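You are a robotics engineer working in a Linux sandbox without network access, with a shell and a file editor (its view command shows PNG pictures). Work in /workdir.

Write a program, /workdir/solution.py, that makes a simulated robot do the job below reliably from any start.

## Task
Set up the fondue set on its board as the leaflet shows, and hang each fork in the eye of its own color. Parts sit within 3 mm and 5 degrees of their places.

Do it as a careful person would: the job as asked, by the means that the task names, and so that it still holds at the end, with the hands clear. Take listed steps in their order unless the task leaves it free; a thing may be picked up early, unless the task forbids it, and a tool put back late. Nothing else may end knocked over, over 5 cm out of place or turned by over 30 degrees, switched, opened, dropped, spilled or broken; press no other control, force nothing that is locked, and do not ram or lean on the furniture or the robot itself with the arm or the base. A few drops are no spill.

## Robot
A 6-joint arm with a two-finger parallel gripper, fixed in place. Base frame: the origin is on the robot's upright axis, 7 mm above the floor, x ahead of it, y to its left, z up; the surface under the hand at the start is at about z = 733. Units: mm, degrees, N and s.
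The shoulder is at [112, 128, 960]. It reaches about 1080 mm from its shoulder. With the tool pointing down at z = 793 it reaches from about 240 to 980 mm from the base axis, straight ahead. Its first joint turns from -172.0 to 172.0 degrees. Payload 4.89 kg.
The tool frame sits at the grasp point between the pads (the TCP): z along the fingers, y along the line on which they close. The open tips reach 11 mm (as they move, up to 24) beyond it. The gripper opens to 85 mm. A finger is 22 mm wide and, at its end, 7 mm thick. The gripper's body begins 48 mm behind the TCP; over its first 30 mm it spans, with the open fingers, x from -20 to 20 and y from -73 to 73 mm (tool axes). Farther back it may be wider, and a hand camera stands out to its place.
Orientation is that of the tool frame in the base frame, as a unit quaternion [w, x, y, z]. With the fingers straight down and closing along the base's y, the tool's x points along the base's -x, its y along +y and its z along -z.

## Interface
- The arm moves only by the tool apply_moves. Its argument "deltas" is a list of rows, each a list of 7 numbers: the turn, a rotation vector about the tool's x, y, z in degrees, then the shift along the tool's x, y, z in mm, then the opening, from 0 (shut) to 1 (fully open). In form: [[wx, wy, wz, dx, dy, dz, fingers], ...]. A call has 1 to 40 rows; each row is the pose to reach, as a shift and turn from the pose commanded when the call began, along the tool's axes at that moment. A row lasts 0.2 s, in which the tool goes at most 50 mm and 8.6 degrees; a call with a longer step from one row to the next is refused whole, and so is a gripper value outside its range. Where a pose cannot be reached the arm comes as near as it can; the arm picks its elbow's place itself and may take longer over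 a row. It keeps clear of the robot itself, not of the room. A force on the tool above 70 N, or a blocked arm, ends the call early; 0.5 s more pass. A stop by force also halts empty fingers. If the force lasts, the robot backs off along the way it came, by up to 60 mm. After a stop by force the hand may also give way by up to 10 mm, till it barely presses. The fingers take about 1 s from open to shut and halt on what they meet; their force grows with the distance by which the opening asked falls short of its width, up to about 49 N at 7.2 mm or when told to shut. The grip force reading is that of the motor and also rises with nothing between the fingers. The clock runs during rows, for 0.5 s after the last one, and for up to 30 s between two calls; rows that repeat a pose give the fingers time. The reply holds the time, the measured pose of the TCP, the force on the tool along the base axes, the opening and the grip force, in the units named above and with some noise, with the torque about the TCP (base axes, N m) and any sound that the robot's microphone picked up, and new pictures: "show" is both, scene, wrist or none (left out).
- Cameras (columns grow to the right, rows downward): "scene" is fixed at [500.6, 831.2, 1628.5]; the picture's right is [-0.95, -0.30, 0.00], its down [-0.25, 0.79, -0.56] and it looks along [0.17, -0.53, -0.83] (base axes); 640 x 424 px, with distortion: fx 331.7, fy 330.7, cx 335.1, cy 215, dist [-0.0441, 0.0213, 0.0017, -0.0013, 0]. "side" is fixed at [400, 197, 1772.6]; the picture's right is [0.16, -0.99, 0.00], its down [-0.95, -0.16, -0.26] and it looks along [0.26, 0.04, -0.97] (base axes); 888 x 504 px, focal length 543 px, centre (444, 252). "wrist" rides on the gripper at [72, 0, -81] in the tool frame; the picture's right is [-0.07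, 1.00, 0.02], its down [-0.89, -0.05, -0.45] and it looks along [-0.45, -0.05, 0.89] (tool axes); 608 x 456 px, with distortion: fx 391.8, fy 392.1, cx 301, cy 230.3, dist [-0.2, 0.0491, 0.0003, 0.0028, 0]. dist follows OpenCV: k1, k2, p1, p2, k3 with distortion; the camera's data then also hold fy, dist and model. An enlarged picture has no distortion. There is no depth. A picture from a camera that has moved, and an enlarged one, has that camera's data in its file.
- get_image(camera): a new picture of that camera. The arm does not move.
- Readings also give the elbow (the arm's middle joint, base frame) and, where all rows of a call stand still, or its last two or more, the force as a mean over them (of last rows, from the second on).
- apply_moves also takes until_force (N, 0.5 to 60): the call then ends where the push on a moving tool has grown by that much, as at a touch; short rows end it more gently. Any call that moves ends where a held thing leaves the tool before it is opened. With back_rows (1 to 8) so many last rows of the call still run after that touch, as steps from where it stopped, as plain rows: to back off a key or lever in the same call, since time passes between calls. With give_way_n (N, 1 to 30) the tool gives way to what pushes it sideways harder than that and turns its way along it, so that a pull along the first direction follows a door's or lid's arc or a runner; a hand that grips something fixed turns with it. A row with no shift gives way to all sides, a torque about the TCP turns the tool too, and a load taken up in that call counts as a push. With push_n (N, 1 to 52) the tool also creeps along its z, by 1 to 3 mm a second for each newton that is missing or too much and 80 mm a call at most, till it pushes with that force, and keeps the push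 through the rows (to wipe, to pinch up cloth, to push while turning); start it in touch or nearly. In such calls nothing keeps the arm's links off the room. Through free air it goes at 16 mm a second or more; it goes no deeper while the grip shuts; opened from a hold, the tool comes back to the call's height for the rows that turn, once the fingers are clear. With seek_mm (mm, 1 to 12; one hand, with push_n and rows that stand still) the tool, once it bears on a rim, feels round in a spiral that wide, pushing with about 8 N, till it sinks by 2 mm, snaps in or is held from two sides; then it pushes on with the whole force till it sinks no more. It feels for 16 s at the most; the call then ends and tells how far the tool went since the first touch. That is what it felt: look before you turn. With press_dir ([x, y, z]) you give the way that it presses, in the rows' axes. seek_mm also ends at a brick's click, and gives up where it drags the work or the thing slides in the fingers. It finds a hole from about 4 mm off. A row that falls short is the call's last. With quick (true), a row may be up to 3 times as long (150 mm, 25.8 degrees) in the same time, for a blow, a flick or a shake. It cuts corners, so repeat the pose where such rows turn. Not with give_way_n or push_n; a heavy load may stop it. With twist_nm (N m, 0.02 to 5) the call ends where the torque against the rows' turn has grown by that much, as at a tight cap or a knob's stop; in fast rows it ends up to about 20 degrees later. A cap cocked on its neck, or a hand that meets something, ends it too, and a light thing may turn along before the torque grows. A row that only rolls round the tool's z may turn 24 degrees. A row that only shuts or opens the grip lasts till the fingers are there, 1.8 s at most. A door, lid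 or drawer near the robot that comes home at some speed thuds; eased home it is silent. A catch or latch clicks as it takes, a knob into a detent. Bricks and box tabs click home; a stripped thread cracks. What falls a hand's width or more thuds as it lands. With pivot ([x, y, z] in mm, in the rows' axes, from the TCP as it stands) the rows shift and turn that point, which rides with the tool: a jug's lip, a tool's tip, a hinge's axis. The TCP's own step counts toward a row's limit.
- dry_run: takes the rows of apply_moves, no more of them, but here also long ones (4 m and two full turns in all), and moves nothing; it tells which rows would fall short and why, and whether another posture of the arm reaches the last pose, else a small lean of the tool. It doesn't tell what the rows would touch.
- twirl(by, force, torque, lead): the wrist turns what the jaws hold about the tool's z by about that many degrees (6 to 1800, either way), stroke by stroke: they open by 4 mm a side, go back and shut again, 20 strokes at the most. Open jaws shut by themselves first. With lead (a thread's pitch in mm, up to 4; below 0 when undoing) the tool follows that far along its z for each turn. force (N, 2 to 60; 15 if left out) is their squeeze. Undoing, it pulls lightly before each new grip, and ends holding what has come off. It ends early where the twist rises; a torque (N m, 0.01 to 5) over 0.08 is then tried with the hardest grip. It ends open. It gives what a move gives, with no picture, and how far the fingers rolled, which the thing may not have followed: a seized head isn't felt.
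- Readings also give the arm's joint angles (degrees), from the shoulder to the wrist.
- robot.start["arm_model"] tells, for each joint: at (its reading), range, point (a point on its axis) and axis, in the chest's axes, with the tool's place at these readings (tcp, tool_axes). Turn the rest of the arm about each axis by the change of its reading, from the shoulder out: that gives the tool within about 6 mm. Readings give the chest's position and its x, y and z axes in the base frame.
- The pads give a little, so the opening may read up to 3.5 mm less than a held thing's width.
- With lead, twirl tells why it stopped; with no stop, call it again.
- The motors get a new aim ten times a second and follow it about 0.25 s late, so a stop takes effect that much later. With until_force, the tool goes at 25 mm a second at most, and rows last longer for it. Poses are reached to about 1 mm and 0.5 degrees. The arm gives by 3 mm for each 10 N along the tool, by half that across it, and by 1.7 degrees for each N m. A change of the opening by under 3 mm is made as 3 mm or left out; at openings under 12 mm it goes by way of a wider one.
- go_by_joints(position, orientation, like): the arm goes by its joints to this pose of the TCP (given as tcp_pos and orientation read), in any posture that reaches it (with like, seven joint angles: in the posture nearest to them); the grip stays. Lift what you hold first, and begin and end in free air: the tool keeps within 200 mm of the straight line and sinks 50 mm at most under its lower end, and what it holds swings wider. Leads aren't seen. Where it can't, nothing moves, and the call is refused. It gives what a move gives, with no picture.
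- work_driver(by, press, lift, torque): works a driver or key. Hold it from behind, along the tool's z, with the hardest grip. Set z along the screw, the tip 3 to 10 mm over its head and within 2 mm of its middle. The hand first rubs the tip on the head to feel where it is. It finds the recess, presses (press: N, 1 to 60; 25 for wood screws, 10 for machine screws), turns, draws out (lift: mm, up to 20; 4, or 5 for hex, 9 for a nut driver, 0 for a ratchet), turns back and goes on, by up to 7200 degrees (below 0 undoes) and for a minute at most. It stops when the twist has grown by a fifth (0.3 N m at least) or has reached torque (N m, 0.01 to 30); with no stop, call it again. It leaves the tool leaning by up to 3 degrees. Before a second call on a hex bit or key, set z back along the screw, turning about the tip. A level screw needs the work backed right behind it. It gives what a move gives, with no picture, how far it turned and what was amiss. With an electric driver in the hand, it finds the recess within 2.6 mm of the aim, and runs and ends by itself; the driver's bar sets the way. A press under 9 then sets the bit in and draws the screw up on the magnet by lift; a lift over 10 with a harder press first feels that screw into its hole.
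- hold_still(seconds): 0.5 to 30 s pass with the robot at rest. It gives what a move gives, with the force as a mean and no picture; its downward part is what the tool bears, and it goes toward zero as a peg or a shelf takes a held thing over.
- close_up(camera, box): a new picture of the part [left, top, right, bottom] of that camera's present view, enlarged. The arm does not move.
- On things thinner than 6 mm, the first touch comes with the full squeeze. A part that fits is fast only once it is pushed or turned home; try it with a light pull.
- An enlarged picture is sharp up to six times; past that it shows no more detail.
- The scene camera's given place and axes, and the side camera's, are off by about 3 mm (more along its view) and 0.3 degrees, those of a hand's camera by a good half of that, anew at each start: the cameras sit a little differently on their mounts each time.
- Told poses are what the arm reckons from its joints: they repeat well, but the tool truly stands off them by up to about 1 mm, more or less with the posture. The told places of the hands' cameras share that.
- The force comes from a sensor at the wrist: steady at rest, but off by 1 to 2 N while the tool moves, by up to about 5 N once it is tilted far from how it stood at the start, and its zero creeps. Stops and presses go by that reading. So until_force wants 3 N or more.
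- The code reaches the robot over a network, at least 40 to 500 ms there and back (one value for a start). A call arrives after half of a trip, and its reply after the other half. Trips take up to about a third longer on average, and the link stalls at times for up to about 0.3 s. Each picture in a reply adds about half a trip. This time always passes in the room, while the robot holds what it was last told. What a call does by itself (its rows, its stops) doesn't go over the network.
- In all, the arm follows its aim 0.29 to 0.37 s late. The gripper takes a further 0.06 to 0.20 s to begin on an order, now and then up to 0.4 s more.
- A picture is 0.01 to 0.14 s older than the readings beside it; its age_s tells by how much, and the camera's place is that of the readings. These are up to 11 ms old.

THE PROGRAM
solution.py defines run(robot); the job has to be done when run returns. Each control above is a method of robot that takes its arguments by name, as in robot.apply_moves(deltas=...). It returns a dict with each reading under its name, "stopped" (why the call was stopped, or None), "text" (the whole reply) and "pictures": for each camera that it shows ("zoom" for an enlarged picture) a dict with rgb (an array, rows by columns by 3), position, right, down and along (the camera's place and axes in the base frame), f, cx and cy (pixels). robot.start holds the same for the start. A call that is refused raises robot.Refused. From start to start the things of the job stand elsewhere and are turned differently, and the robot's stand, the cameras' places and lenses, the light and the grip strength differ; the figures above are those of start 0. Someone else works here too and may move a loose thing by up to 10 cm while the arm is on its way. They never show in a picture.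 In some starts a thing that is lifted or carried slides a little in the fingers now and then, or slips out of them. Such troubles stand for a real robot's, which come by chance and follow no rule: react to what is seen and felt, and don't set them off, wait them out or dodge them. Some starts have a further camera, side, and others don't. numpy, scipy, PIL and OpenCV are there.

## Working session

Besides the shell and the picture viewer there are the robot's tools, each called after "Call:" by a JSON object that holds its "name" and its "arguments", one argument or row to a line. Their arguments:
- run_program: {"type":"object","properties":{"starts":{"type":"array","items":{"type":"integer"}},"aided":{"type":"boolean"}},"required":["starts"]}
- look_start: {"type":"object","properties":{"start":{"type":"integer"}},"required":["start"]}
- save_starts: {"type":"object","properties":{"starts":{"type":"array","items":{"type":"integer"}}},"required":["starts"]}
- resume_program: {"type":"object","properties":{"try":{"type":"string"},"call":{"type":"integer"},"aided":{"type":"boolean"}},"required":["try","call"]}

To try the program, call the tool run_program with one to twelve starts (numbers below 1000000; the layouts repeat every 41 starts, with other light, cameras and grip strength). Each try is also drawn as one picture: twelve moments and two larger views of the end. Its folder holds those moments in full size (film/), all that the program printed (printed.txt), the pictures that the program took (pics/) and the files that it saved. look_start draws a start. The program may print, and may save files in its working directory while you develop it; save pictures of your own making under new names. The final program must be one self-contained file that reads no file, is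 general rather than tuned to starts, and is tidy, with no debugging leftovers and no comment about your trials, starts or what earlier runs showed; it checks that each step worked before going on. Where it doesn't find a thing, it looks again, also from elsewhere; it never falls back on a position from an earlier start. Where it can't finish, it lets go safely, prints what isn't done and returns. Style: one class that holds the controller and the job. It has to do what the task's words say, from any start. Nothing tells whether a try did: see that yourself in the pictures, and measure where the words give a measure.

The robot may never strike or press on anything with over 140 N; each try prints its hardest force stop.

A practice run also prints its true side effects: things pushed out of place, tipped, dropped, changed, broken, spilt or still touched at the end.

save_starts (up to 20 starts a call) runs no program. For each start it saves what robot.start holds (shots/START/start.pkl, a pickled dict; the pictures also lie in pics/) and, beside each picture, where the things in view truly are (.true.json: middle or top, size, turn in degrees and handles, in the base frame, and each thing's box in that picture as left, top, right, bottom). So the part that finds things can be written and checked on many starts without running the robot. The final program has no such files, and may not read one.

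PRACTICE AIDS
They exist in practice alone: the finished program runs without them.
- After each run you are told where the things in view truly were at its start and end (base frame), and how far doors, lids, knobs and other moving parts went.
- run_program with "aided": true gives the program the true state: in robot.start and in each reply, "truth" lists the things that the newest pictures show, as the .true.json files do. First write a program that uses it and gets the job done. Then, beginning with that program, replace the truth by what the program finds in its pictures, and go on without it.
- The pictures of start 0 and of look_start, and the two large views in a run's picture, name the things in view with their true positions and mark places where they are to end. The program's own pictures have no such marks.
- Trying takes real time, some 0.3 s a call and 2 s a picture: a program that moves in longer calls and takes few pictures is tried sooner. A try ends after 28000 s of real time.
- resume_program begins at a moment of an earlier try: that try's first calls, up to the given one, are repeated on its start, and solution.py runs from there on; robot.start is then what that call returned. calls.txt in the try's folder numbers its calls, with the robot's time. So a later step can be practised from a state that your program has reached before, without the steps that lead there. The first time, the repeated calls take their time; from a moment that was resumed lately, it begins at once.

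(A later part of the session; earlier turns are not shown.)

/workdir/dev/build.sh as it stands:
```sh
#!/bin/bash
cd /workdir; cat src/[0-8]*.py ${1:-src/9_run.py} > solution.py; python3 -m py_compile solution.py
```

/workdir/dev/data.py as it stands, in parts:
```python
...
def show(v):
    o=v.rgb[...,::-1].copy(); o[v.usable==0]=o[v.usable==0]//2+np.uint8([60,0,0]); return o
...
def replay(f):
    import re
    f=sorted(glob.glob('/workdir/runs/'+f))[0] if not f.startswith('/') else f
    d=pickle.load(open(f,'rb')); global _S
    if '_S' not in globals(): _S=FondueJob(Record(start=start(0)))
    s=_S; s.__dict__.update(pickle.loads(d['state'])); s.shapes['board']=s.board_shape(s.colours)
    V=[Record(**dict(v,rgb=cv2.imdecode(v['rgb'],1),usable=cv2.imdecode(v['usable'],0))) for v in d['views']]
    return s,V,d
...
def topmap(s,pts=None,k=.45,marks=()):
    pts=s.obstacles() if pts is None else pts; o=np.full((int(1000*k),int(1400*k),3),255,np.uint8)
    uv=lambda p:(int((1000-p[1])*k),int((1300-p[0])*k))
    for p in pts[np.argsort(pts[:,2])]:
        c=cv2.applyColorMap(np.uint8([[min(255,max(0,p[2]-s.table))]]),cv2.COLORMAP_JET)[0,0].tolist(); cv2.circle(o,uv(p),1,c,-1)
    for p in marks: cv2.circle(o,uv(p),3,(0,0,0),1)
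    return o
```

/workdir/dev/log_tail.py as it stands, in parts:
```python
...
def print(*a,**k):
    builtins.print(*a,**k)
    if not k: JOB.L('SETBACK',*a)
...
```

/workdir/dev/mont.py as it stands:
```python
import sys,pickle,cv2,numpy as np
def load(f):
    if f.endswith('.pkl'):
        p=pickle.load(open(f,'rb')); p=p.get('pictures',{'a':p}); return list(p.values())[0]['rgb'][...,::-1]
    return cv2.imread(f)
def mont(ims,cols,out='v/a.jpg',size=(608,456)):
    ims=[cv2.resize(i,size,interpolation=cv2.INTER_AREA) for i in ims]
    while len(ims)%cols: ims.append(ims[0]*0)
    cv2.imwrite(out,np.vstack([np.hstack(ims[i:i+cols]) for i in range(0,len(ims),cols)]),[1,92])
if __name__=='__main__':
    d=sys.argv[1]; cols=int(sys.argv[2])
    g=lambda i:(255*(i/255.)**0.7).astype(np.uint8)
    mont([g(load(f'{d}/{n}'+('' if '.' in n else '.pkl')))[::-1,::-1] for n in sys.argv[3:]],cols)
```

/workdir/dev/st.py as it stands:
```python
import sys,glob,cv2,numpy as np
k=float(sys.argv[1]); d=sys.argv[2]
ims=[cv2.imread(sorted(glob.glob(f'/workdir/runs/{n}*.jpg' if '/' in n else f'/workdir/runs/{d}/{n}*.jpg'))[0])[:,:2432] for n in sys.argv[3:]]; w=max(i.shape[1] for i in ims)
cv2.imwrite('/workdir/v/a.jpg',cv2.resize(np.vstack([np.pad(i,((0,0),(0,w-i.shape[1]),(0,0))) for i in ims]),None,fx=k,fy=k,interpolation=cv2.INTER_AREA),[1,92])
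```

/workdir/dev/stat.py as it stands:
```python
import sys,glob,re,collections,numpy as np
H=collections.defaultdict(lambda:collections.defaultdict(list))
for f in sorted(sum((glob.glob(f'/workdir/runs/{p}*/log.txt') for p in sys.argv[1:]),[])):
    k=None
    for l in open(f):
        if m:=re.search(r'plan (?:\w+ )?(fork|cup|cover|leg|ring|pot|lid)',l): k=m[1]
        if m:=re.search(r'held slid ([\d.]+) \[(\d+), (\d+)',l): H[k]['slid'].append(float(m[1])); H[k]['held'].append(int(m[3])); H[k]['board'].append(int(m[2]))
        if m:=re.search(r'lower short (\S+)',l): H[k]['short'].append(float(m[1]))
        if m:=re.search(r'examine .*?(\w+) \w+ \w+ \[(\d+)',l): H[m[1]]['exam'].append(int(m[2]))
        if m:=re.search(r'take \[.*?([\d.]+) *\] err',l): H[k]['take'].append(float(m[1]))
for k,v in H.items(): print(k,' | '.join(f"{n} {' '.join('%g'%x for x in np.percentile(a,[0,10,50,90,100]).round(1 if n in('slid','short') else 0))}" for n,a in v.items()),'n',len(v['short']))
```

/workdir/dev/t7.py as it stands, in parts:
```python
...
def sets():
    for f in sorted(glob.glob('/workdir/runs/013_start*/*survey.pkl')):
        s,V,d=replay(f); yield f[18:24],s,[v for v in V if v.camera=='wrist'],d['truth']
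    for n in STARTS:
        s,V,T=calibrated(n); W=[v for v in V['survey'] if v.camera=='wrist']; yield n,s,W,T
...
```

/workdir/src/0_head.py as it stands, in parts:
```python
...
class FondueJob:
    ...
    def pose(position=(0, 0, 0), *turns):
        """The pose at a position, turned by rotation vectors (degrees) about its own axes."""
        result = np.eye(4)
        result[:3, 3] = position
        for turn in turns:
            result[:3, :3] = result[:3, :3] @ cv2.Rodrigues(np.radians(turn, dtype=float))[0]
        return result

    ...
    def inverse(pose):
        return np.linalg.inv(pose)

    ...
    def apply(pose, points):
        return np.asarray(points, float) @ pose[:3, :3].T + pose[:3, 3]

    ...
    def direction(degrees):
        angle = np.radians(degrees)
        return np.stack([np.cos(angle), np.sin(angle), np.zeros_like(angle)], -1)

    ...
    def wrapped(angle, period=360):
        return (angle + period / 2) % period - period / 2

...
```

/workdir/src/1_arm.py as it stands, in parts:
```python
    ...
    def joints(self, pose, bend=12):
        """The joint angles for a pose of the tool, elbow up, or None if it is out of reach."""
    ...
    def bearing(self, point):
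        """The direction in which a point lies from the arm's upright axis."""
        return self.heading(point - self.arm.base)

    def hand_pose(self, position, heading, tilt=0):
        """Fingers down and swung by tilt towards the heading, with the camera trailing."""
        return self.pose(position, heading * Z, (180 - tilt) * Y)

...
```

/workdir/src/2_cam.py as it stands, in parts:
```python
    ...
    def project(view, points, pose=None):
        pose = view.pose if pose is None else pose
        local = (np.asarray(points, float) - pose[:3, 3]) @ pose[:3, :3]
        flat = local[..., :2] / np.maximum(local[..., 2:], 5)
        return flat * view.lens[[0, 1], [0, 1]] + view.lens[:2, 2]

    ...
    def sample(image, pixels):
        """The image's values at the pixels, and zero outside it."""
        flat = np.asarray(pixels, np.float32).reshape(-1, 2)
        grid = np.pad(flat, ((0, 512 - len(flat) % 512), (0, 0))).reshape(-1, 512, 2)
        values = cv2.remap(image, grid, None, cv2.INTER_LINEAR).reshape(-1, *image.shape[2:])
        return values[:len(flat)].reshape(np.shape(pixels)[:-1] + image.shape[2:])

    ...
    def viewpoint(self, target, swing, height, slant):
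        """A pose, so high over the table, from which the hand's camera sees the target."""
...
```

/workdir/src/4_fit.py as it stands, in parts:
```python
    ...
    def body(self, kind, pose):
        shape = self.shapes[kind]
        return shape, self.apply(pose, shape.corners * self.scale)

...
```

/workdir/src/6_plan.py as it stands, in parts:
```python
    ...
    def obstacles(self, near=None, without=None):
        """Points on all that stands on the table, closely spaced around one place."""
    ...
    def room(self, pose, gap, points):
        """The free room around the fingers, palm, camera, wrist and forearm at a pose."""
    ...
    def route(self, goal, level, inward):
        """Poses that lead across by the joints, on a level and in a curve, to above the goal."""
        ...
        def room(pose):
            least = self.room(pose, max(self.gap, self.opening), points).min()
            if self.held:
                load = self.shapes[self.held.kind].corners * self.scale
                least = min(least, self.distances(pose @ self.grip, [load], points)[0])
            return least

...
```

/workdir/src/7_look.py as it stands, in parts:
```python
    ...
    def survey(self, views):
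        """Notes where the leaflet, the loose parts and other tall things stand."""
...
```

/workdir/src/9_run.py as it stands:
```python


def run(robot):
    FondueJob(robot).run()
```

Call:
{"name": "run_program", "arguments": {
  "starts": [6,3,12,13,18,22],
  "aided": true
}}

```text
start 6: the program ran to its end; ended at 1089 s after 552 calls; force stops 0; side effects: none; picture: runs/017_start6/film.png
truly, at the start (base frame, mm): fondue board middle [643.0, 148.0, 794.0], turned -99.0 degrees; burner cup middle [843.0, 219.0, 751.0], turned -149.0 degrees; burner cover middle [679.0, 329.0, 745.0], turned 152.0 degrees; stand leg middle [724.0, -231.0, 781.0], turned 63.0 degrees; stand leg middle [759.0, -249.0, 781.0], turned 63.0 degrees; stand leg middle [794.0, -267.0, 781.0], turned 62.0 degrees; stand ring middle [749.0, -91.0, 745.0], turned -93.0 degrees; fondue pot middle [637.0, 468.0, 768.0], turned -20.0 degrees; pot lid middle [840.0, 356.0, 756.0], turned 91.0 degrees; green fondue fork middle [564.0, -134.0, 757.0], turned -110.0 degrees; red fondue fork middle [552.0, -170.0, 757.0], turned -108.0 degrees; blue fondue fork middle [580.0, -84.0, 757.0], turned -108.0 degrees; yellow fondue fork middle [594.0, -42.0, 757.0], turned -108.0 degrees; leg rack middle [759.0, -249.0, 748.0], turned -27.0 degrees; fork rest middle [554.0, -100.0, 746.0], turned -108.0 degrees
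truly, at the end (base frame, mm): fondue board middle [642.0, 148.0, 794.0], turned -99.0 degrees; burner cup middle [649.0, 187.0, 766.0], turned -149.0 degrees; burner cover middle [649.0, 187.0, 782.0], turned 107.0 degrees; stand leg middle [630.0, 235.0, 792.0], turned 111.0 degrees; stand leg middle [616.0, 147.0, 792.0], turned 51.0 degrees; stand ring middle [649.0, 188.0, 832.0], turned -63.0 degrees; fondue pot middle [644.0, 219.0, 864.0], turned -80.0 degrees; pot lid middle [650.0, 187.0, 906.0], turned 77.0 degrees; green fondue fork middle [645.0, 49.0, 835.0], turned 93.0 degrees; red fondue fork middle [575.0, 60.0, 835.0], turned 82.0 degrees; blue fondue fork middle [680.0, 44.0, 835.0], turned -99.0 degrees; yellow fondue fork middle [610.0, 55.0, 835.0], turned -99.0 degrees; fork rest middle [554.0, -100.0, 746.0], turned -108.0 degrees
Giving up: the pot was not found
Not done: pot, green fork

start 3: the program ran to its end; ended at 483 s after 192 calls; force stops 0; side effects: none; picture: runs/017_start3/film.png
truly, at the start (base frame, mm): fondue board middle [871.0, 322.0, 791.0], turned -110.0 degrees; burner cup middle [693.0, 523.0, 749.0], turned -4.0 degrees; burner cover middle [651.0, 300.0, 743.0], turned -117.0 degrees; stand leg middle [939.0, -9.0, 778.0], turned 79.0 degrees; stand leg middle [977.0, -17.0, 778.0], turned 79.0 degrees; stand leg middle [1015.0, -25.0, 778.0], turned 79.0 degrees; stand ring middle [869.0, 79.0, 743.0], turned -29.0 degrees; fondue pot middle [738.0, 651.0, 765.0], turned -92.0 degrees; pot lid middle [885.0, 549.0, 754.0], turned 7.0 degrees; green fondue fork middle [726.0, 173.0, 756.0], turned -84.0 degrees; red fondue fork middle [733.0, 123.0, 756.0], turned -97.0 degrees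; blue fondue fork middle [728.0, 77.0, 756.0], turned -97.0 degrees; yellow fondue fork middle [722.0, 31.0, 756.0], turned -97.0 degrees; fork rest middle [712.0, 103.0, 745.0], turned -97.0 degrees
truly, at the end (base frame, mm): fondue board middle [871.0, 322.0, 791.0], turned -110.0 degrees; burner cup middle [884.0, 358.0, 764.0], turned -4.0 degrees; burner cover middle [884.0, 358.0, 779.0], turned -109.0 degrees; stand leg middle [939.0, -9.0, 778.0], turned 79.0 degrees; stand leg middle [977.0, -17.0, 778.0], turned 79.0 degrees; stand leg middle [1015.0, -25.0, 778.0], turned 79.0 degrees; stand ring middle [869.0, 79.0, 743.0], turned -29.0 degrees; fondue pot middle [738.0, 651.0, 765.0], turned -92.0 degrees; pot lid middle [885.0, 549.0, 754.0], turned 7.0 degrees; green fondue fork middle [726.0, 173.0, 756.0], turned -84.0 degrees; red fondue fork middle [733.0, 123.0, 756.0], turned -97.0 degrees; blue fondue fork middle [728.0, 77.0, 756.0], turned -97.0 degrees; yellow fondue fork middle [722.0, 31.0, 756.0], turned -97.0 degrees
leg: there is no free way for the arm
leg: there is no free way for the arm
leg: there is no free way for the arm
leg: there is no free way for the arm
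leg: there is no free way for the arm
leg: there is no free way for the arm
leg: there is no free way for the arm
leg: there is no free way for the arm
leg: there is no free way for the arm
leg: there is no free way for the arm
Giving up: no way was found to put the leg in its place
Not done: leg, leg, leg, ring, pot, lid, blue fork, green fork, yellow fork, red fork

start 12: the program ran to its end; ended at 899 s after 365 calls; force stops 0; side effects: none; picture: runs/017_start12/film.png
truly, at the start (base frame, mm): fondue board middle [886.0, 223.0, 790.0], turned -17.0 degrees; burner cup middle [783.0, 371.0, 748.0], turned -84.0 degrees; burner cover middle [710.0, 227.0, 743.0], turned -63.0 degrees; stand leg middle [855.0, -154.0, 777.0], turned 100.0 degrees; stand leg middle [893.0, -148.0, 777.0], turned 100.0 degrees; stand leg middle [930.0, -141.0, 777.0], turned 100.0 degrees; stand ring middle [941.0, 33.0, 742.0], turned -90.0 degrees; fondue pot middle [741.0, 521.0, 765.0], turned -6.0 degrees; pot lid middle [966.0, 458.0, 753.0], turned -104.0 degrees; green fondue fork middle [744.0, -96.0, 754.0], turned -86.0 degrees; red fondue fork middle [738.0, -21.0, 754.0], turned -85.0 degrees; blue fondue fork middle [741.0, -51.0, 754.0], turned -86.0 degrees; yellow fondue fork middle [735.0, 40.0, 754.0], turned -83.0 degrees; fork rest middle [719.0, -29.0, 744.0], turned -86.0 degrees
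truly, at the end (base frame, mm): fondue board middle [887.0, 222.0, 790.0], turned -16.0 degrees; burner cup middle [851.0, 233.0, 763.0], turned -84.0 degrees; burner cover middle [851.0, 233.0, 778.0], turned -78.0 degrees; stand leg middle [864.0, 281.0, 788.0], turned 74.0 degrees; stand leg middle [893.0, -148.0, 777.0], turned 100.0 degrees; stand leg middle [930.0, -141.0, 777.0], turned 100.0 degrees; stand ring middle [941.0, 33.0, 742.0], turned -90.0 degrees; fondue pot middle [741.0, 521.0, 765.0], turned -6.0 degrees; pot lid middle [966.0, 458.0, 753.0], turned -104.0 degrees; green fondue fork middle [744.0, -96.0, 754.0], turned -86.0 degrees; red fondue fork middle [738.0, -21.0, 754.0], turned -85.0 degrees; blue fondue fork middle [741.0, -51.0, 754.0], turned -86.0 degrees; yellow fondue fork middle [735.0, 40.0, 754.0], turned -83.0 degrees
leg: the fingers did not close on it
leg: there is no good way to grip it
Giving up: the leg was not found
Not done: leg, leg, ring, pot, lid, blue fork, green fork, yellow fork, red fork

start 13: the program ran to its end; ended at 618 s after 234 calls; force stops 0; side effects: none; picture: runs/017_start13/film.png
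truly, at the start (base frame, mm): fondue board middle [831.0, 347.0, 787.0], turned 162.0 degrees; burner cup middle [637.0, 214.0, 744.0], turned -141.0 degrees; burner cover middle [627.0, 340.0, 739.0], turned 176.0 degrees; stand leg middle [925.0, 52.0, 775.0], turned 58.0 degrees; stand leg middle [957.0, 30.0, 775.0], turned 56.0 degrees; stand leg middle [989.0, 9.0, 775.0], turned 56.0 degrees; stand ring middle [881.0, 145.0, 739.0], turned 142.0 degrees; fondue pot middle [900.0, 522.0, 761.0], turned 0.0 degrees; pot lid middle [695.0, 576.0, 750.0], turned 171.0 degrees; green fondue fork middle [703.0, 125.0, 752.0], turned -85.0 degrees; red fondue fork middle [707.0, 78.0, 752.0], turned -75.0 degrees; blue fondue fork middle [711.0, 32.0, 752.0], turned -85.0 degrees; yellow fondue fork middle [714.0, -15.0, 752.0], turned -85.0 degrees
truly, at the end (base frame, mm): fondue board middle [831.0, 347.0, 787.0], turned 162.0 degrees; burner cup middle [868.0, 334.0, 760.0], turned -140.0 degrees; burner cover middle [868.0, 335.0, 775.0], turned 176.0 degrees; stand leg middle [925.0, 52.0, 775.0], turned 58.0 degrees; stand leg middle [957.0, 30.0, 775.0], turned 56.0 degrees; stand leg middle [989.0, 9.0, 775.0], turned 56.0 degrees; stand ring middle [881.0, 145.0, 739.0], turned 142.0 degrees; fondue pot middle [900.0, 522.0, 761.0], turned 0.0 degrees; pot lid middle [695.0, 576.0, 750.0], turned 171.0 degrees; green fondue fork middle [703.0, 125.0, 752.0], turned -85.0 degrees; red fondue fork middle [707.0, 78.0, 752.0], turned -75.0 degrees; blue fondue fork middle [711.0, 32.0, 752.0], turned -85.0 degrees; yellow fondue fork middle [714.0, -15.0, 752.0], turned -85.0 degrees
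cover: it no longer lies where it was seen
leg: there is no good way to grip it
leg: there is no good way to grip it
leg: there is no good way to grip it
leg: there is no good way to grip it
leg: there is no good way to grip it
leg: there is no good way to grip it
leg: there is no good way to grip it
leg: there is no good way to grip it
leg: there is no good way to grip it
leg: there is no good way to grip it
Giving up: no way was found to put the leg in its place
Not done: leg, leg, leg, ring, pot, lid, red fork, yellow fork, green fork, blue fork

start 18: the program ran to its end; ended at 1180 s after 483 calls; force stops 0; side effects: none; picture: runs/017_start18/film.png
truly, at the start (base frame, mm): fondue board middle [545.0, -355.0, 800.0], turned -130.0 degrees; burner cup middle [482.0, -148.0, 757.0], turned -67.0 degrees; burner cover middle [344.0, -335.0, 751.0], turned 25.0 degrees; stand leg middle [345.0, -686.0, 787.0], turned 37.0 degrees; stand leg middle [378.0, -711.0, 787.0], turned -145.0 degrees; stand leg middle [392.0, -750.0, 787.0], turned 36.0 degrees; stand ring middle [456.0, -563.0, 751.0], turned -158.0 degrees; fondue pot middle [638.0, -29.0, 774.0], turned -155.0 degrees; pot lid middle [274.0, -469.0, 762.0], turned 123.0 degrees; green fondue fork middle [854.0, -189.0, 764.0], turned -38.0 degrees; red fondue fork middle [775.0, -151.0, 764.0], turned -15.0 degrees; blue fondue fork middle [823.0, -169.0, 764.0], turned -34.0 degrees; yellow fondue fork middle [735.0, -132.0, 764.0], turned -26.0 degrees; drip pan middle [700.0, 141.0, 750.0], turned -167.0 degrees; drip pan middle [777.0, 83.0, 750.0], turned -153.0 degrees; drip pan middle [765.0, 213.0, 750.0], turned -143.0 degrees
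truly, at the end (base frame, mm): fondue board middle [545.0, -354.0, 800.0], turned -130.0 degrees; burner cup middle [570.0, -324.0, 772.0], turned -83.0 degrees; burner cover middle [570.0, -323.0, 788.0], turned 39.0 degrees; stand leg middle [611.0, -356.0, 798.0], turned -40.0 degrees; stand leg middle [607.0, -334.0, 776.0], turned -20.0 degrees; stand leg middle [392.0, -750.0, 787.0], turned 36.0 degrees; stand ring middle [456.0, -563.0, 751.0], turned -158.0 degrees; fondue pot middle [638.0, -29.0, 774.0], turned -155.0 degrees; pot lid middle [274.0, -469.0, 762.0], turned 123.0 degrees; green fondue fork middle [854.0, -189.0, 764.0], turned -38.0 degrees; red fondue fork middle [775.0, -151.0, 764.0], turned -15.0 degrees; blue fondue fork middle [823.0, -169.0, 764.0], turned -34.0 degrees; yellow fondue fork middle [735.0, -132.0, 764.0], turned -26.0 degrees
leg: it has slipped out of the fingers
leg: it no longer lies where it was seen
leg: the fingers met something on their way down
leg: it no longer lies where it was seen
leg: it no longer lies where it was seen
leg: the fingers met something on their way down
leg: it no longer lies where it was seen
leg: there is no good way to grip it
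leg: it no longer lies where it was seen
leg: the fingers met something on their way down
Giving up: no way was found to put the leg in its place
Not done: leg, leg, ring, pot, lid, blue fork, green fork, yellow fork, red fork

start 22: the program ran to its end; ended at 1148 s after 571 calls; force stops 0; side effects: none; picture: runs/017_start22/film.png
truly, at the start (base frame, mm): fondue board middle [763.0, 295.0, 800.0], turned -91.0 degrees; burner cup middle [582.0, 160.0, 757.0], turned 40.0 degrees; burner cover middle [596.0, 394.0, 751.0], turned 175.0 degrees; stand leg middle [833.0, -52.0, 787.0], turned 82.0 degrees; stand leg middle [872.0, -57.0, 787.0], turned 82.0 degrees; stand leg middle [912.0, -63.0, 787.0], turned 82.0 degrees; stand ring middle [850.0, 69.0, 751.0], turned -107.0 degrees; fondue pot middle [862.0, 654.0, 774.0], turned -87.0 degrees; pot lid middle [630.0, 627.0, 762.0], turned 17.0 degrees; green fondue fork middle [684.0, -50.0, 763.0], turned -81.0 degrees; red fondue fork middle [685.0, 37.0, 763.0], turned -85.0 degrees; blue fondue fork middle [686.0, -15.0, 763.0], turned -89.0 degrees; yellow fondue fork middle [684.0, -114.0, 763.0], turned -94.0 degrees; fork rest middle [665.0, -37.0, 752.0], turned -89.0 degrees
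truly, at the end (base frame, mm): fondue board middle [763.0, 295.0, 800.0], turned -91.0 degrees; burner cup middle [764.0, 335.0, 773.0], turned 25.0 degrees; burner cover middle [763.0, 335.0, 788.0], turned 115.0 degrees; stand leg middle [738.0, 380.0, 798.0], turned 119.0 degrees; stand leg middle [737.0, 291.0, 798.0], turned 59.0 degrees; stand ring middle [764.0, 335.0, 838.0], turned -77.0 degrees; fondue pot middle [753.0, 366.0, 870.0], turned -71.0 degrees; pot lid middle [764.0, 335.0, 913.0], turned -13.0 degrees; green fondue fork middle [778.0, 197.0, 841.0], turned 89.0 degrees; red fondue fork middle [707.0, 198.0, 841.0], turned 89.0 degrees; blue fondue fork middle [814.0, 197.0, 841.0], turned 89.0 degrees; yellow fondue fork middle [743.0, 198.0, 841.0], turned 89.0 degrees
leg: it has slipped out of the fingers
Giving up: the pot was not found
Not done: pot
```

```bash
cd /workdir; for s in 6 22; do grep "examine" runs/017_start$s/log.txt | tail -n 13 | grep "pot\|green" | cut -c1-150; done; echo; grep -A30 "FIND leg" runs/017_start12/log.txt | cut -c1-170 | head -n 24; echo; grep -A3 "FIND leg" runs/017_start3/log.txt | head -n 4; grep -A4 "FIND leg" runs/017_start13/log.txt | head -n 4;  grep -A3 "FIND cover" runs/017_start13/log.txt | head -n 4; python dev/stat.py 017
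```

```text
#230 t432 c38   examine pot True True [70, 78] off [-0.  -0.1  0.1] err[-0.2 -0.6  0.1] tilt 0.1/0 yaw 100/-80
#315 t614 c46   examine green fork True True [87, 93] off [-0.5 -0.5  0.5] err[ 0.6  0.  -0.1] tilt 0.1/0 yaw 82/81
#393 t799 c58   examine pot False False [39, 64] off [-2.  -0.9  6.6] err[-0.1 -1.5  5.6] tilt 2.7/0 yaw 100/-80
#405 t827 c59   examine green fork True False [77, 77] off [ 0.1 -0.8  0.5] err[ 0.2  0.5 -0. ] tilt 0.1/0 yaw 87/93
#242 t472 c50   examine pot True True [66, 77] off [-0.  -0.1  0.1] err[ 0.2 -1.4 -0. ] tilt 0.1/0 yaw 109/-71
#329 t668 c71   examine green fork True True [90, 94] off [ 0.1 -0.6  0.9] err[0.4 0.3 0.1] tilt 0.1/0 yaw 89/89
#412 t867 c95   examine pot False False [36, 63] off [-1.4 -0.8  6.8] err[ 0.1 -1.6  5.4] tilt 2.8/0 yaw 109/-71
#424 t894 c96   examine green fork True True [94, 94] off [ 0.2 -0.5  0.9] err[0.5 0.2 0.1] tilt 0.1/0 yaw 89/89

#80 t174 c26 FIND leg err[ 0.1 -0.1  0.4] tilt 0.0/0 yaw 100/100
#80 t174 c26   plan leg cost 0/4 tilt 0 gap 37
#90 t193 c26   take [69.  87.1 88.8] err[ 0.2 -0.1 -0.6] tilt 0.0/0 yaw 100/100 gap 22.8/22.9 [-0.3 -0.6  0.1]
#95 t200 c27   held slid 0.3 [90, 95] prior err[-0.5  0.4  0.3] tilt 0.4/1 yaw 74/74 post err[-0.7  0.4  0.5] tilt 0.4/1 yaw 74/74
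    #100 stop stopped in row 14: the force on the tool [-0.2, 0.1, 0.0] gap 22.8 tcp [863.2, 281.0, 824.5]
#100 t210 c27   lower short 2.8 xy [0.1 0.1] F [-0.2  0.1  0. ]
#106 t222 c27   examine leg False False [36, 79] off [-0.1 -2.1  2.4] err[ 0.3 -0.1  2.3] tilt 0.6/3 yaw 73/73
#138 t306 c50 FIND leg err[-23.7 -32.7 -10.6] tilt 0.0/3 yaw 43/73
#138 t306 c52   plan leg cost 34/54 tilt 0 gap 20
#149 t337 c52   take [66.7 63.8 50. ] err[-23.7 -32.7 -10.6] tilt 0.0/3 yaw 43/73 gap 20.0/5.7 [-0.6 -0.5 -0.5]
#149 t337 c52 SETBACK leg: the fingers did not close on it
#154 t350 c52   track [80] False
#158 t360 c52   examine cover True True [70, 55] off [0.4 0.4 0.6] err[-0.5  0.   0.7] tilt 0.1/0 yaw -15/-78
#162 t368 c55 FIND leg err[  0.    0.4 -10.6] tilt 0.1/3 yaw -104/73
#162 t368 c56   plan leg cost 30/39 tilt 0 gap 20
#169 t386 c56   take [47.3 68.1 55.1] err[  0.4   0.6 -10.6] tilt 0.1/0 yaw -104/75 gap 5.6/5.7 [-1.1  0.3 -0. ]
#174 t390 c56   held slid 0.7 [90, 66, 58, 54, 53, 46] prior err[  0.3   1.  -10.4] tilt 0.3/0 yaw -107/73 post err[ -0.1   0.7 -10.3] tilt 0.1/0 yaw -106/73
#179 t400 c57   lower short -5.3 xy [ 0.6 -0.2] F [-0.2 -0.1 -0.3]
#185 t415 c57   examine leg True True [76, 93] off [-0.1 -0.3  0.2] err[-0.5  0.2  0.1] tilt 0.4/0 yaw -106/74
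#269 t633 c117 FIND leg err[137.1 -15.9 -10.6] tilt 0.0/0 yaw 8/74
#269 t633 c117   plan leg None
#269 t633 c117   lay aside
#269 t633 c121   plan leg None
#273 t647 c123 FIND leg err[148.8 -24.2 -10.6] tilt 0.1/0 yaw -12/74

#112 t219 c31 FIND leg err[ 0.1 -0.9 -0.2] tilt 0.0/0 yaw 58/58
#112 t219 c32   plan leg None
#112 t219 c32   lay aside
#116 t238 c43 FIND leg err[ 0.3 -0.8 -0.2] tilt 0.0/0 yaw 58/58
#61 t118 c26 FIND cover err[ 0.9 -0.2  0.5] tilt 0.0/0 yaw 0/176
#61 t118 c26   plan cover cost 0/0 tilt 0 gap 67
#63 t123 c26   take [98.2 99.4  0.5] err[-27.1 -43.2   0.5] tilt 0.0/0 yaw 0/176 gap 85.2/52.5 [ 0.1 -1.1  0.6]
#63 t123 c26 SETBACK cover: it no longer lies where it was seen
cup take 87 88 93 97 98 | slid 0.1 0.2 0.4 0.4 0.5 | held 93 93 94 96 96 | board 91 92 92 96 97 | short 0 0 0.1 0.3 0.4 | exam 75 82 92 95 97 n 6
cover take 0 59 99 99 100 | slid 0.2 0.2 0.4 0.4 0.4 | held 93 94 95 99 100 | board 86 87 89 91 92 | short -0.2 -0.1 0.4 0.4 0.5 | exam 55 60 73 85 89 n 6
leg take 3 5 71 93 95 | slid 0.2 0.3 0.4 0.7 0.9 | held 66 86 94 99 100 | board 86 87 89 92 92 | short -5.3 -1.1 0.2 0.9 2.8 | exam 23 68 98 99 100 n 9
ring take 70 71 76 80 81 | slid 0.9 0.9 1 1.1 1.1 | held 85 86 90 94 95 | board 85 85 87 89 89 | short -0.2 -0.2 -0.2 -0.2 -0.2 | exam 91 91 92 92 92 n 2
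pot take 69 69 70 72 72 | slid 0.2 0.2 2.5 3.1 3.2 | held 61 62 67 78 80 | board 79 80 82 86 88 | short -0.2 0 1 2 2.3 | exam 36 37 52 69 70 n 2
lid take 94 94 95 97 97 | slid 0.4 0.4 0.6 0.8 0.8 | held 90 91 94 98 99 | board 83 83 85 87 87 | short -0.3 -0.3 -0.2 -0.1 -0.1 | exam 96 96 97 98 98 n 2
fork take 74 82 90 96 97 | slid 0.5 0.6 0.8 1.4 1.6 | held 81 83 86 89 93 | board 83 83 87 89 90 | short -0.5 -0.5 0.8 14.8 15.2 | exam 75 77 89 94 95 n 11
```

```bash
cd /workdir; grep -B4 -A3 "short 1[45]" runs/017_start{6,22}/log.txt | cut -c10-190 | sed 's/\/log.txt//' | head -n 24; grep "plan.*fork" runs/017_start{6,22}/log.txt | cut -d' ' -f6- | tr '\n' ';'; python dev/st.py 0.6 017_start6 $(cd runs/017_start6; ls *held_yellow*jpg | head -n1 | cut -c1-8) 405_exam
```

```text
start6-#319 t622 c52   plan yellow fork cost 31/66 tilt 50 gap 27
start6-#329 t646 c52   take [83.5 80.8 96.9] err[-1.   0.5  1.4] tilt 90.3/90 yaw -108/-109 gap 13.0/12.9 [-3.  -1.1  1.4]
start6-#334 t653 c52   held slid 0.9 [88, 88] prior err[0.8 0.2 0.4] tilt 0.1/0 yaw -99/-99 post err[ 0.3 -0.2  0.3] tilt 0.2/0 yaw -99/-99
start6-    #339 stop stopped in row 38: the force on the tool [1.0, 0.8, 0.1] gap 13.0 tcp [635.3, 51.4, 918.3]
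start6:#339 t667 c52   lower short 15.2 xy [-0.1  0.3] F [1.  0.8 0.1]
start6-#343 t669 c52   held slid 0.6 [89, 93] prior err[-0.2 -0.3  1.2] tilt 0.4/0 yaw -99/-99 post err[0.1 0.2 1. ] tilt 0.4/0 yaw -99/-99
start6-    #348 stop stopped in row 38: the force on the tool [0.4, 0.6, -1.1] gap 13.0 tcp [634.7, 51.1, 918.0]
start6:#348 t683 c52   lower short 14.8 xy [-0.2  0.1] F [ 0.4  0.6 -1.1]
start6-    #350 stop stopped in row 3: the force on the tool  [-1.8, -2.7, -0.8] gap 13.0 tcp [631.8, 52.4, 911.9]
start6-#350 t702 c53   lower short 8.7 xy [ 0.4 -0.4] F [-1.8 -2.7 -0.8]
start6-#356 t713 c53   examine yellow fork True True [82, 86] off [-0.6 -0.5 -0.1] err[ 0.5  0.5 -0.6] tilt 0.3/0 yaw -98/-99
plan blue fork cost 6/12 tilt 40 gap 27;plan green fork cost 7/22 tilt 35 gap 21;plan yellow fork cost 31/66 tilt 50 gap 27;plan red fork cost 5/18 tilt 35 gap 27;plan blue fork cost 11/33 tilt 35 gap 27;plan green fork cost 6/23 tilt 40 gap 27;plan yellow fork cost 10/23 tilt 40 gap 27;plan red fork cost 8/96 tilt 30 gap 27;plan red fork cost 0/4 tilt 0 gap 27;
```

View /workdir/v/a.jpg

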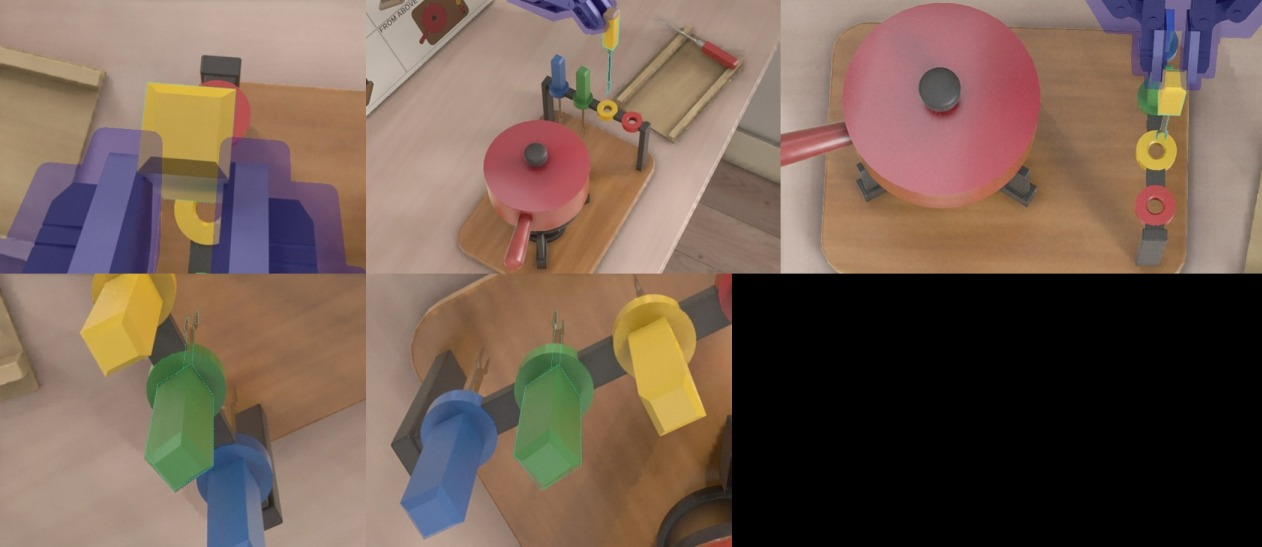

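```bash
cd /workdir; dev/build.sh dev/off_tail.py; cat > dev/t8.py <<'E'
from data import *
o=[]
s,V,d=replay('017_start3/*find_leg.pkl'); print(len(V),[p.pose[:3,3] for p in s.parts if p.kind=='leg' and p.pose is not None]); o.append(topmap(s,marks=[v.tool[:3,3] for v in V]))
s,V,d=replay('017_start13/116*find_leg.pkl'); print([p.pose[:3,3] for p in s.parts if p.kind=='leg' and p.pose is not None]); o.append(topmap(s))
cv2.imwrite('v/a.jpg',np.hstack(o))
E
python dev/t8.py; grep -h survey runs/017*/log.txt; grep "^#8\|^#9\|^#10" runs/017_start13/log.txt | cut -c1-150
```

```text
1 [array([1014.46,  -24.99,  740.31]), array([891.34, 849.43, 740.31]), array([894.9 , 801.98, 740.31])]
[array([990.07,   8.07, 735.85]), array([925.06,  51.14, 735.85]), array([957.73,  29.66, 735.85])]
#27 t43 c19 survey missing [] leaflet 0.86 fixed ['scene', 'side'] scenery 9196 WRONG []
#27 t38 c18 survey missing [] leaflet 0.87 fixed ['scene', 'side'] scenery 15132 WRONG []
#26 t40 c17 survey missing [] leaflet 0.85 fixed ['side'] scenery 10316 WRONG ['leg']
#27 t40 c21 survey missing [] leaflet 0.84 fixed ['scene', 'side'] scenery 80932 WRONG []
#462 t959 c106 survey missing ['pot'] leaflet 0.86 fixed ['scene', 'side'] scenery 81044 WRONG []
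#480 t989 c113 survey missing ['pot'] leaflet 0.84 fixed ['scene', 'side'] scenery 82724 WRONG []
#498 t1018 c120 survey missing ['pot'] leaflet 0.84 fixed ['scene', 'side'] scenery 80652 WRONG []
#516 t1049 c127 survey missing ['pot'] leaflet 0.85 fixed ['scene', 'side'] scenery 78916 WRONG []
#534 t1078 c134 survey missing ['pot'] leaflet 0.84 fixed ['scene', 'side'] scenery 81324 WRONG []
#552 t1108 c141 survey missing ['pot'] leaflet 0.83 fixed ['scene', 'side'] scenery 80372 WRONG []
#570 t1138 c148 survey missing ['pot'] leaflet 0.84 fixed ['scene', 'side'] scenery 79924 WRONG []
#27 t44 c18 survey missing [] leaflet 0.89 fixed ['scene', 'side'] scenery 9588 WRONG ['leg', 'leg']
#27 t41 c20 survey missing [] leaflet 0.89 fixed ['scene', 'side'] scenery 13340 WRONG []
#443 t896 c68 survey missing ['pot'] leaflet 0.9 fixed ['scene', 'side'] scenery 16756 WRONG []
#461 t927 c74 survey missing ['pot'] leaflet 0.91 fixed ['scene', 'side'] scenery 16252 WRONG []
#479 t957 c79 survey missing ['pot'] leaflet 0.9 fixed ['scene', 'side'] scenery 16756 WRONG []
#497 t988 c85 survey missing ['pot'] leaflet 0.89 fixed ['scene', 'side'] scenery 15916 WRONG []
#515 t1018 c91 survey missing ['pot'] leaflet 0.9 fixed ['scene', 'side'] scenery 16812 WRONG []
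#533 t1049 c96 survey missing ['pot'] leaflet 0.89 fixed ['scene', 'side'] scenery 17148 WRONG []
#551 t1080 c102 survey missing ['pot'] leaflet 0.89 fixed ['scene', 'side'] scenery 16924 WRONG []
#88 t172 c29 FIND cover err[ 1.1 -0.1  0.5] tilt 0.0/0 yaw 0/176
#88 t172 c29   plan cover cost 0/1 tilt 0 gap 67
#95 t188 c29   take [86.5 99.4 94.2 98.6] err[ 1.2 -1.   0.7] tilt 0.0/0 yaw 0/176 gap 52.5/52.5 [-0.4 -0.7  1.2]
#100 t195 c30   held slid 0.4 [89, 96] prior err[ 1.5 -0.5  0.6] tilt 0.3/0 yaw -0/176 post err[ 1.5 -0.6  0.8] tilt 0.6/0 yaw -0/176
#102 t199 c30   lower short 0.4 xy [0.2 0.3] F [-0.4 -0.8  1.1]
#108 t211 c30   examine cover True True [60, 67] off [ 0.  -0.1  0.5] err[ 1.2 -1.1  1. ] tilt 0.0/0 yaw -0/176
```

View /workdir/v/a.jpg

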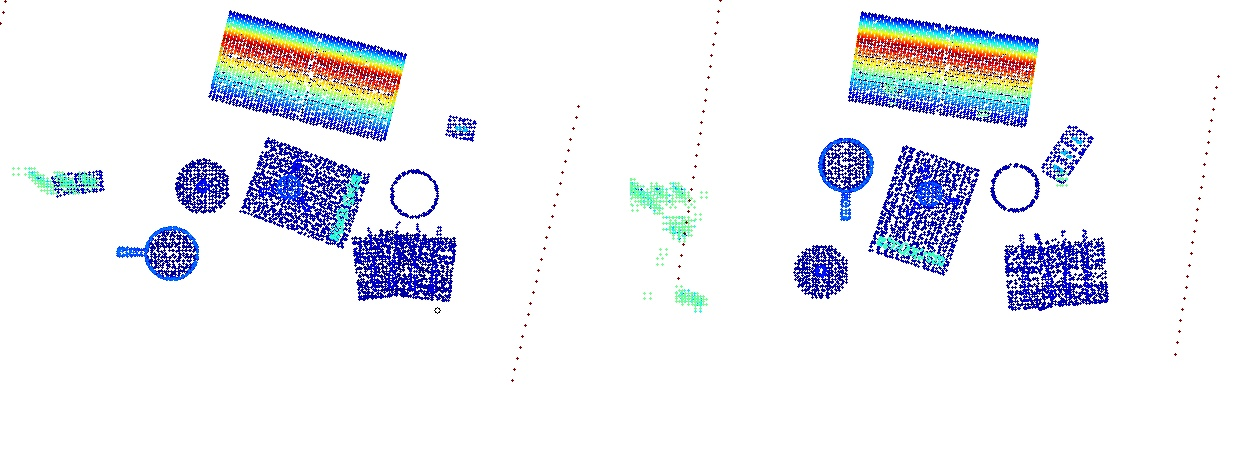

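```bash
cd /workdir; cat > dev/t8.py <<'E'
from data import *
s,V,d=replay('017_start3/*find_leg.pkl'); p=[p for p in s.parts if p.kind=='leg'][0]; c=s.body('leg',p.pose)[1].mean(0)
across = s.wrapped(s.heading(p.pose[:, 0]) - s.bearing(c), 180); pts=s.obstacles()
P=[s.viewpoint(c,.7*across+a,270,18) for a in(-30,30)]
for q in P: print(q[:3,3],s.joints(q),s.room(q,85,pts).min())
for tilt in range(0,30,5):
    heading=s.bearing(c)+.7*across-30; pose = s.hand_pose((0, 0, s.table + 270), heading, tilt); eye = s.apply(pose, s.mount[:3, 3]); back = (eye[2] - c[2]) * np.tan(np.radians(tilt + 18))
    pose[:2, 3] = (c - back * s.direction(heading) - eye)[:2]; print(tilt,pose[:3,3],s.joints(pose,bend=0))
s.aim=P[0]
for lv in (0,25,50):
    r=s.route(P[1],P[0][2,3]+lv,0); print(r and np.array([s.room(q,85,pts).min() for q in r]))
E
python dev/t8.py
```

```text
[ 609.36   28.27 1115.48] [-13.96  -7.69 113.23 134.96  83.8  -10.84] 33.91999020892182
[ 856.45 -284.84 1005.48] [ -40.64   50.91   44.1    85.3    45.84 -103.81] 19.63359502813162
0 [1001.3   -28.11 1005.48] None
5 [ 983.59  -36.46 1005.48] None
10 [ 964.94  -45.25 1005.48] [-13.02  61.49  18.62  87.98  83.83 -37.84]
15 [ 944.91  -54.69 1005.48] [-14.87  51.22  39.79 102.58  80.4  -39.13]
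20 [ 922.94  -65.05 1005.48] [-16.96  44.58  53.59 113.26  76.72 -40.43]
25 [ 898.25  -76.69 1005.48] [-19.37  39.14  65.06 122.56  72.73 -41.8 ]
[ 33.92  -5.01 -42.75 -53.21 -40.93 -18.44 -36.11 -58.38 -63.69 -34.36  -2.04   0.     0.    19.74]
[ 33.92  -5.55 -44.08 -53.13 -40.72 -17.29 -35.91 -62.61 -61.1  -31.94  -0.04   0.     0.    19.74]
[ 33.92  -4.54 -42.41 -53.05 -40.5  -18.16 -36.68 -58.55 -62.56 -33.5   -1.44   0.     3.4   16.27]
```

```bash
cd /workdir; sed -i 's/print(tilt,pose\[:3,3\],s.joints(pose,bend=0))/print(tilt,pose[:3,3],tilt>10 and s.room(pose,85,pts).round())/' dev/t8.py; echo "print(s.skeleton(s.joints(pose))[1], s.leaflet.pose[:3,3], s.heading(s.leaflet.pose[:,0]), s.fences()[[0,700,-700,-1]])" >> dev/t8.py; python dev/t8.py | tail -n 17
```

```text
5 [ 983.59  -36.46 1005.48] False
10 [ 964.94  -45.25 1005.48] False
15 [ 944.91  -54.69 1005.48] [217. 147. 221. 143. 212. 134. 179. 117. 151. 106.  93. -42.  90.  88. -18.]
20 [ 922.94  -65.05 1005.48] [203. 131. 210. 127. 194. 116. 160.  98. 132.  81.  73. -62.  65.  60. -35.]
25 [ 898.25  -76.69 1005.48] [185. 113. 192. 109. 175.  97. 140.  77. 112.  55.  53. -45.  40.  32. -30.]
[ 33.92  -5.01 -42.75 -53.21 -40.93 -18.44 -36.11 -58.38 -63.69 -34.36  -2.04   0.     0.    19.74]
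[ 33.92  -5.55 -44.08 -53.13 -40.72 -17.29 -35.91 -62.61 -61.1  -31.94  -0.04   0.     0.    19.74]
[ 33.92  -4.54 -42.41 -53.05 -40.5  -18.16 -36.68 -58.55 -62.56 -33.5   -1.44   0.     3.4   16.27]
[[ 104.54  126.21  959.9 ]
 [ 357.6    37.24 1289.51]
 [ 313.16  -89.17 1289.51]
 [ 671.69 -215.23 1193.35]
 [ 716.14  -88.82 1193.35]
 [ 805.72 -120.31 1224.87]] [1035.48  339.98  735.48] -103.73077861502016 [[ 762.28 1117.73  735.48]
 [1369.42  969.38  735.48]
 [ 479.72 -144.03  735.48]
 [1062.57 -286.44 1410.48]]
```

```bash
cd /workdir; cat > dev/t8.py <<'E'
from data import *
rows=[]
for r in ('017_start3','017_start18','014_start4','017_start13'):
    _,V,d=replay(r+'/*survey.pkl'); s,_,_=replay(r+'/*find_cup.pkl'); P=s.leaflet.pose
    x=s.apply(s.inverse(P),s.footing)[:,0].max()
    G=s.apply(P,np.stack(np.meshgrid(x+np.arange(-50,500,3.),np.arange(150,-550,-4.),0),-1)[:,:,0])
    rows.append(np.hstack([(255*(s.sample(v.rgb*v.usable[...,None],s.project(v,G))[...,::-1]/255)**.7).astype(np.uint8) for v in (V[0],V[1],[v for v in V if v.camera=='wrist'][-1],V[-2],V[-1])]+[cv2.resize(show(V[0]),(233,175))]))
cv2.imwrite('v/a.jpg',np.vstack(rows))
E
python dev/t8.py
```

```text
(no output)
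```

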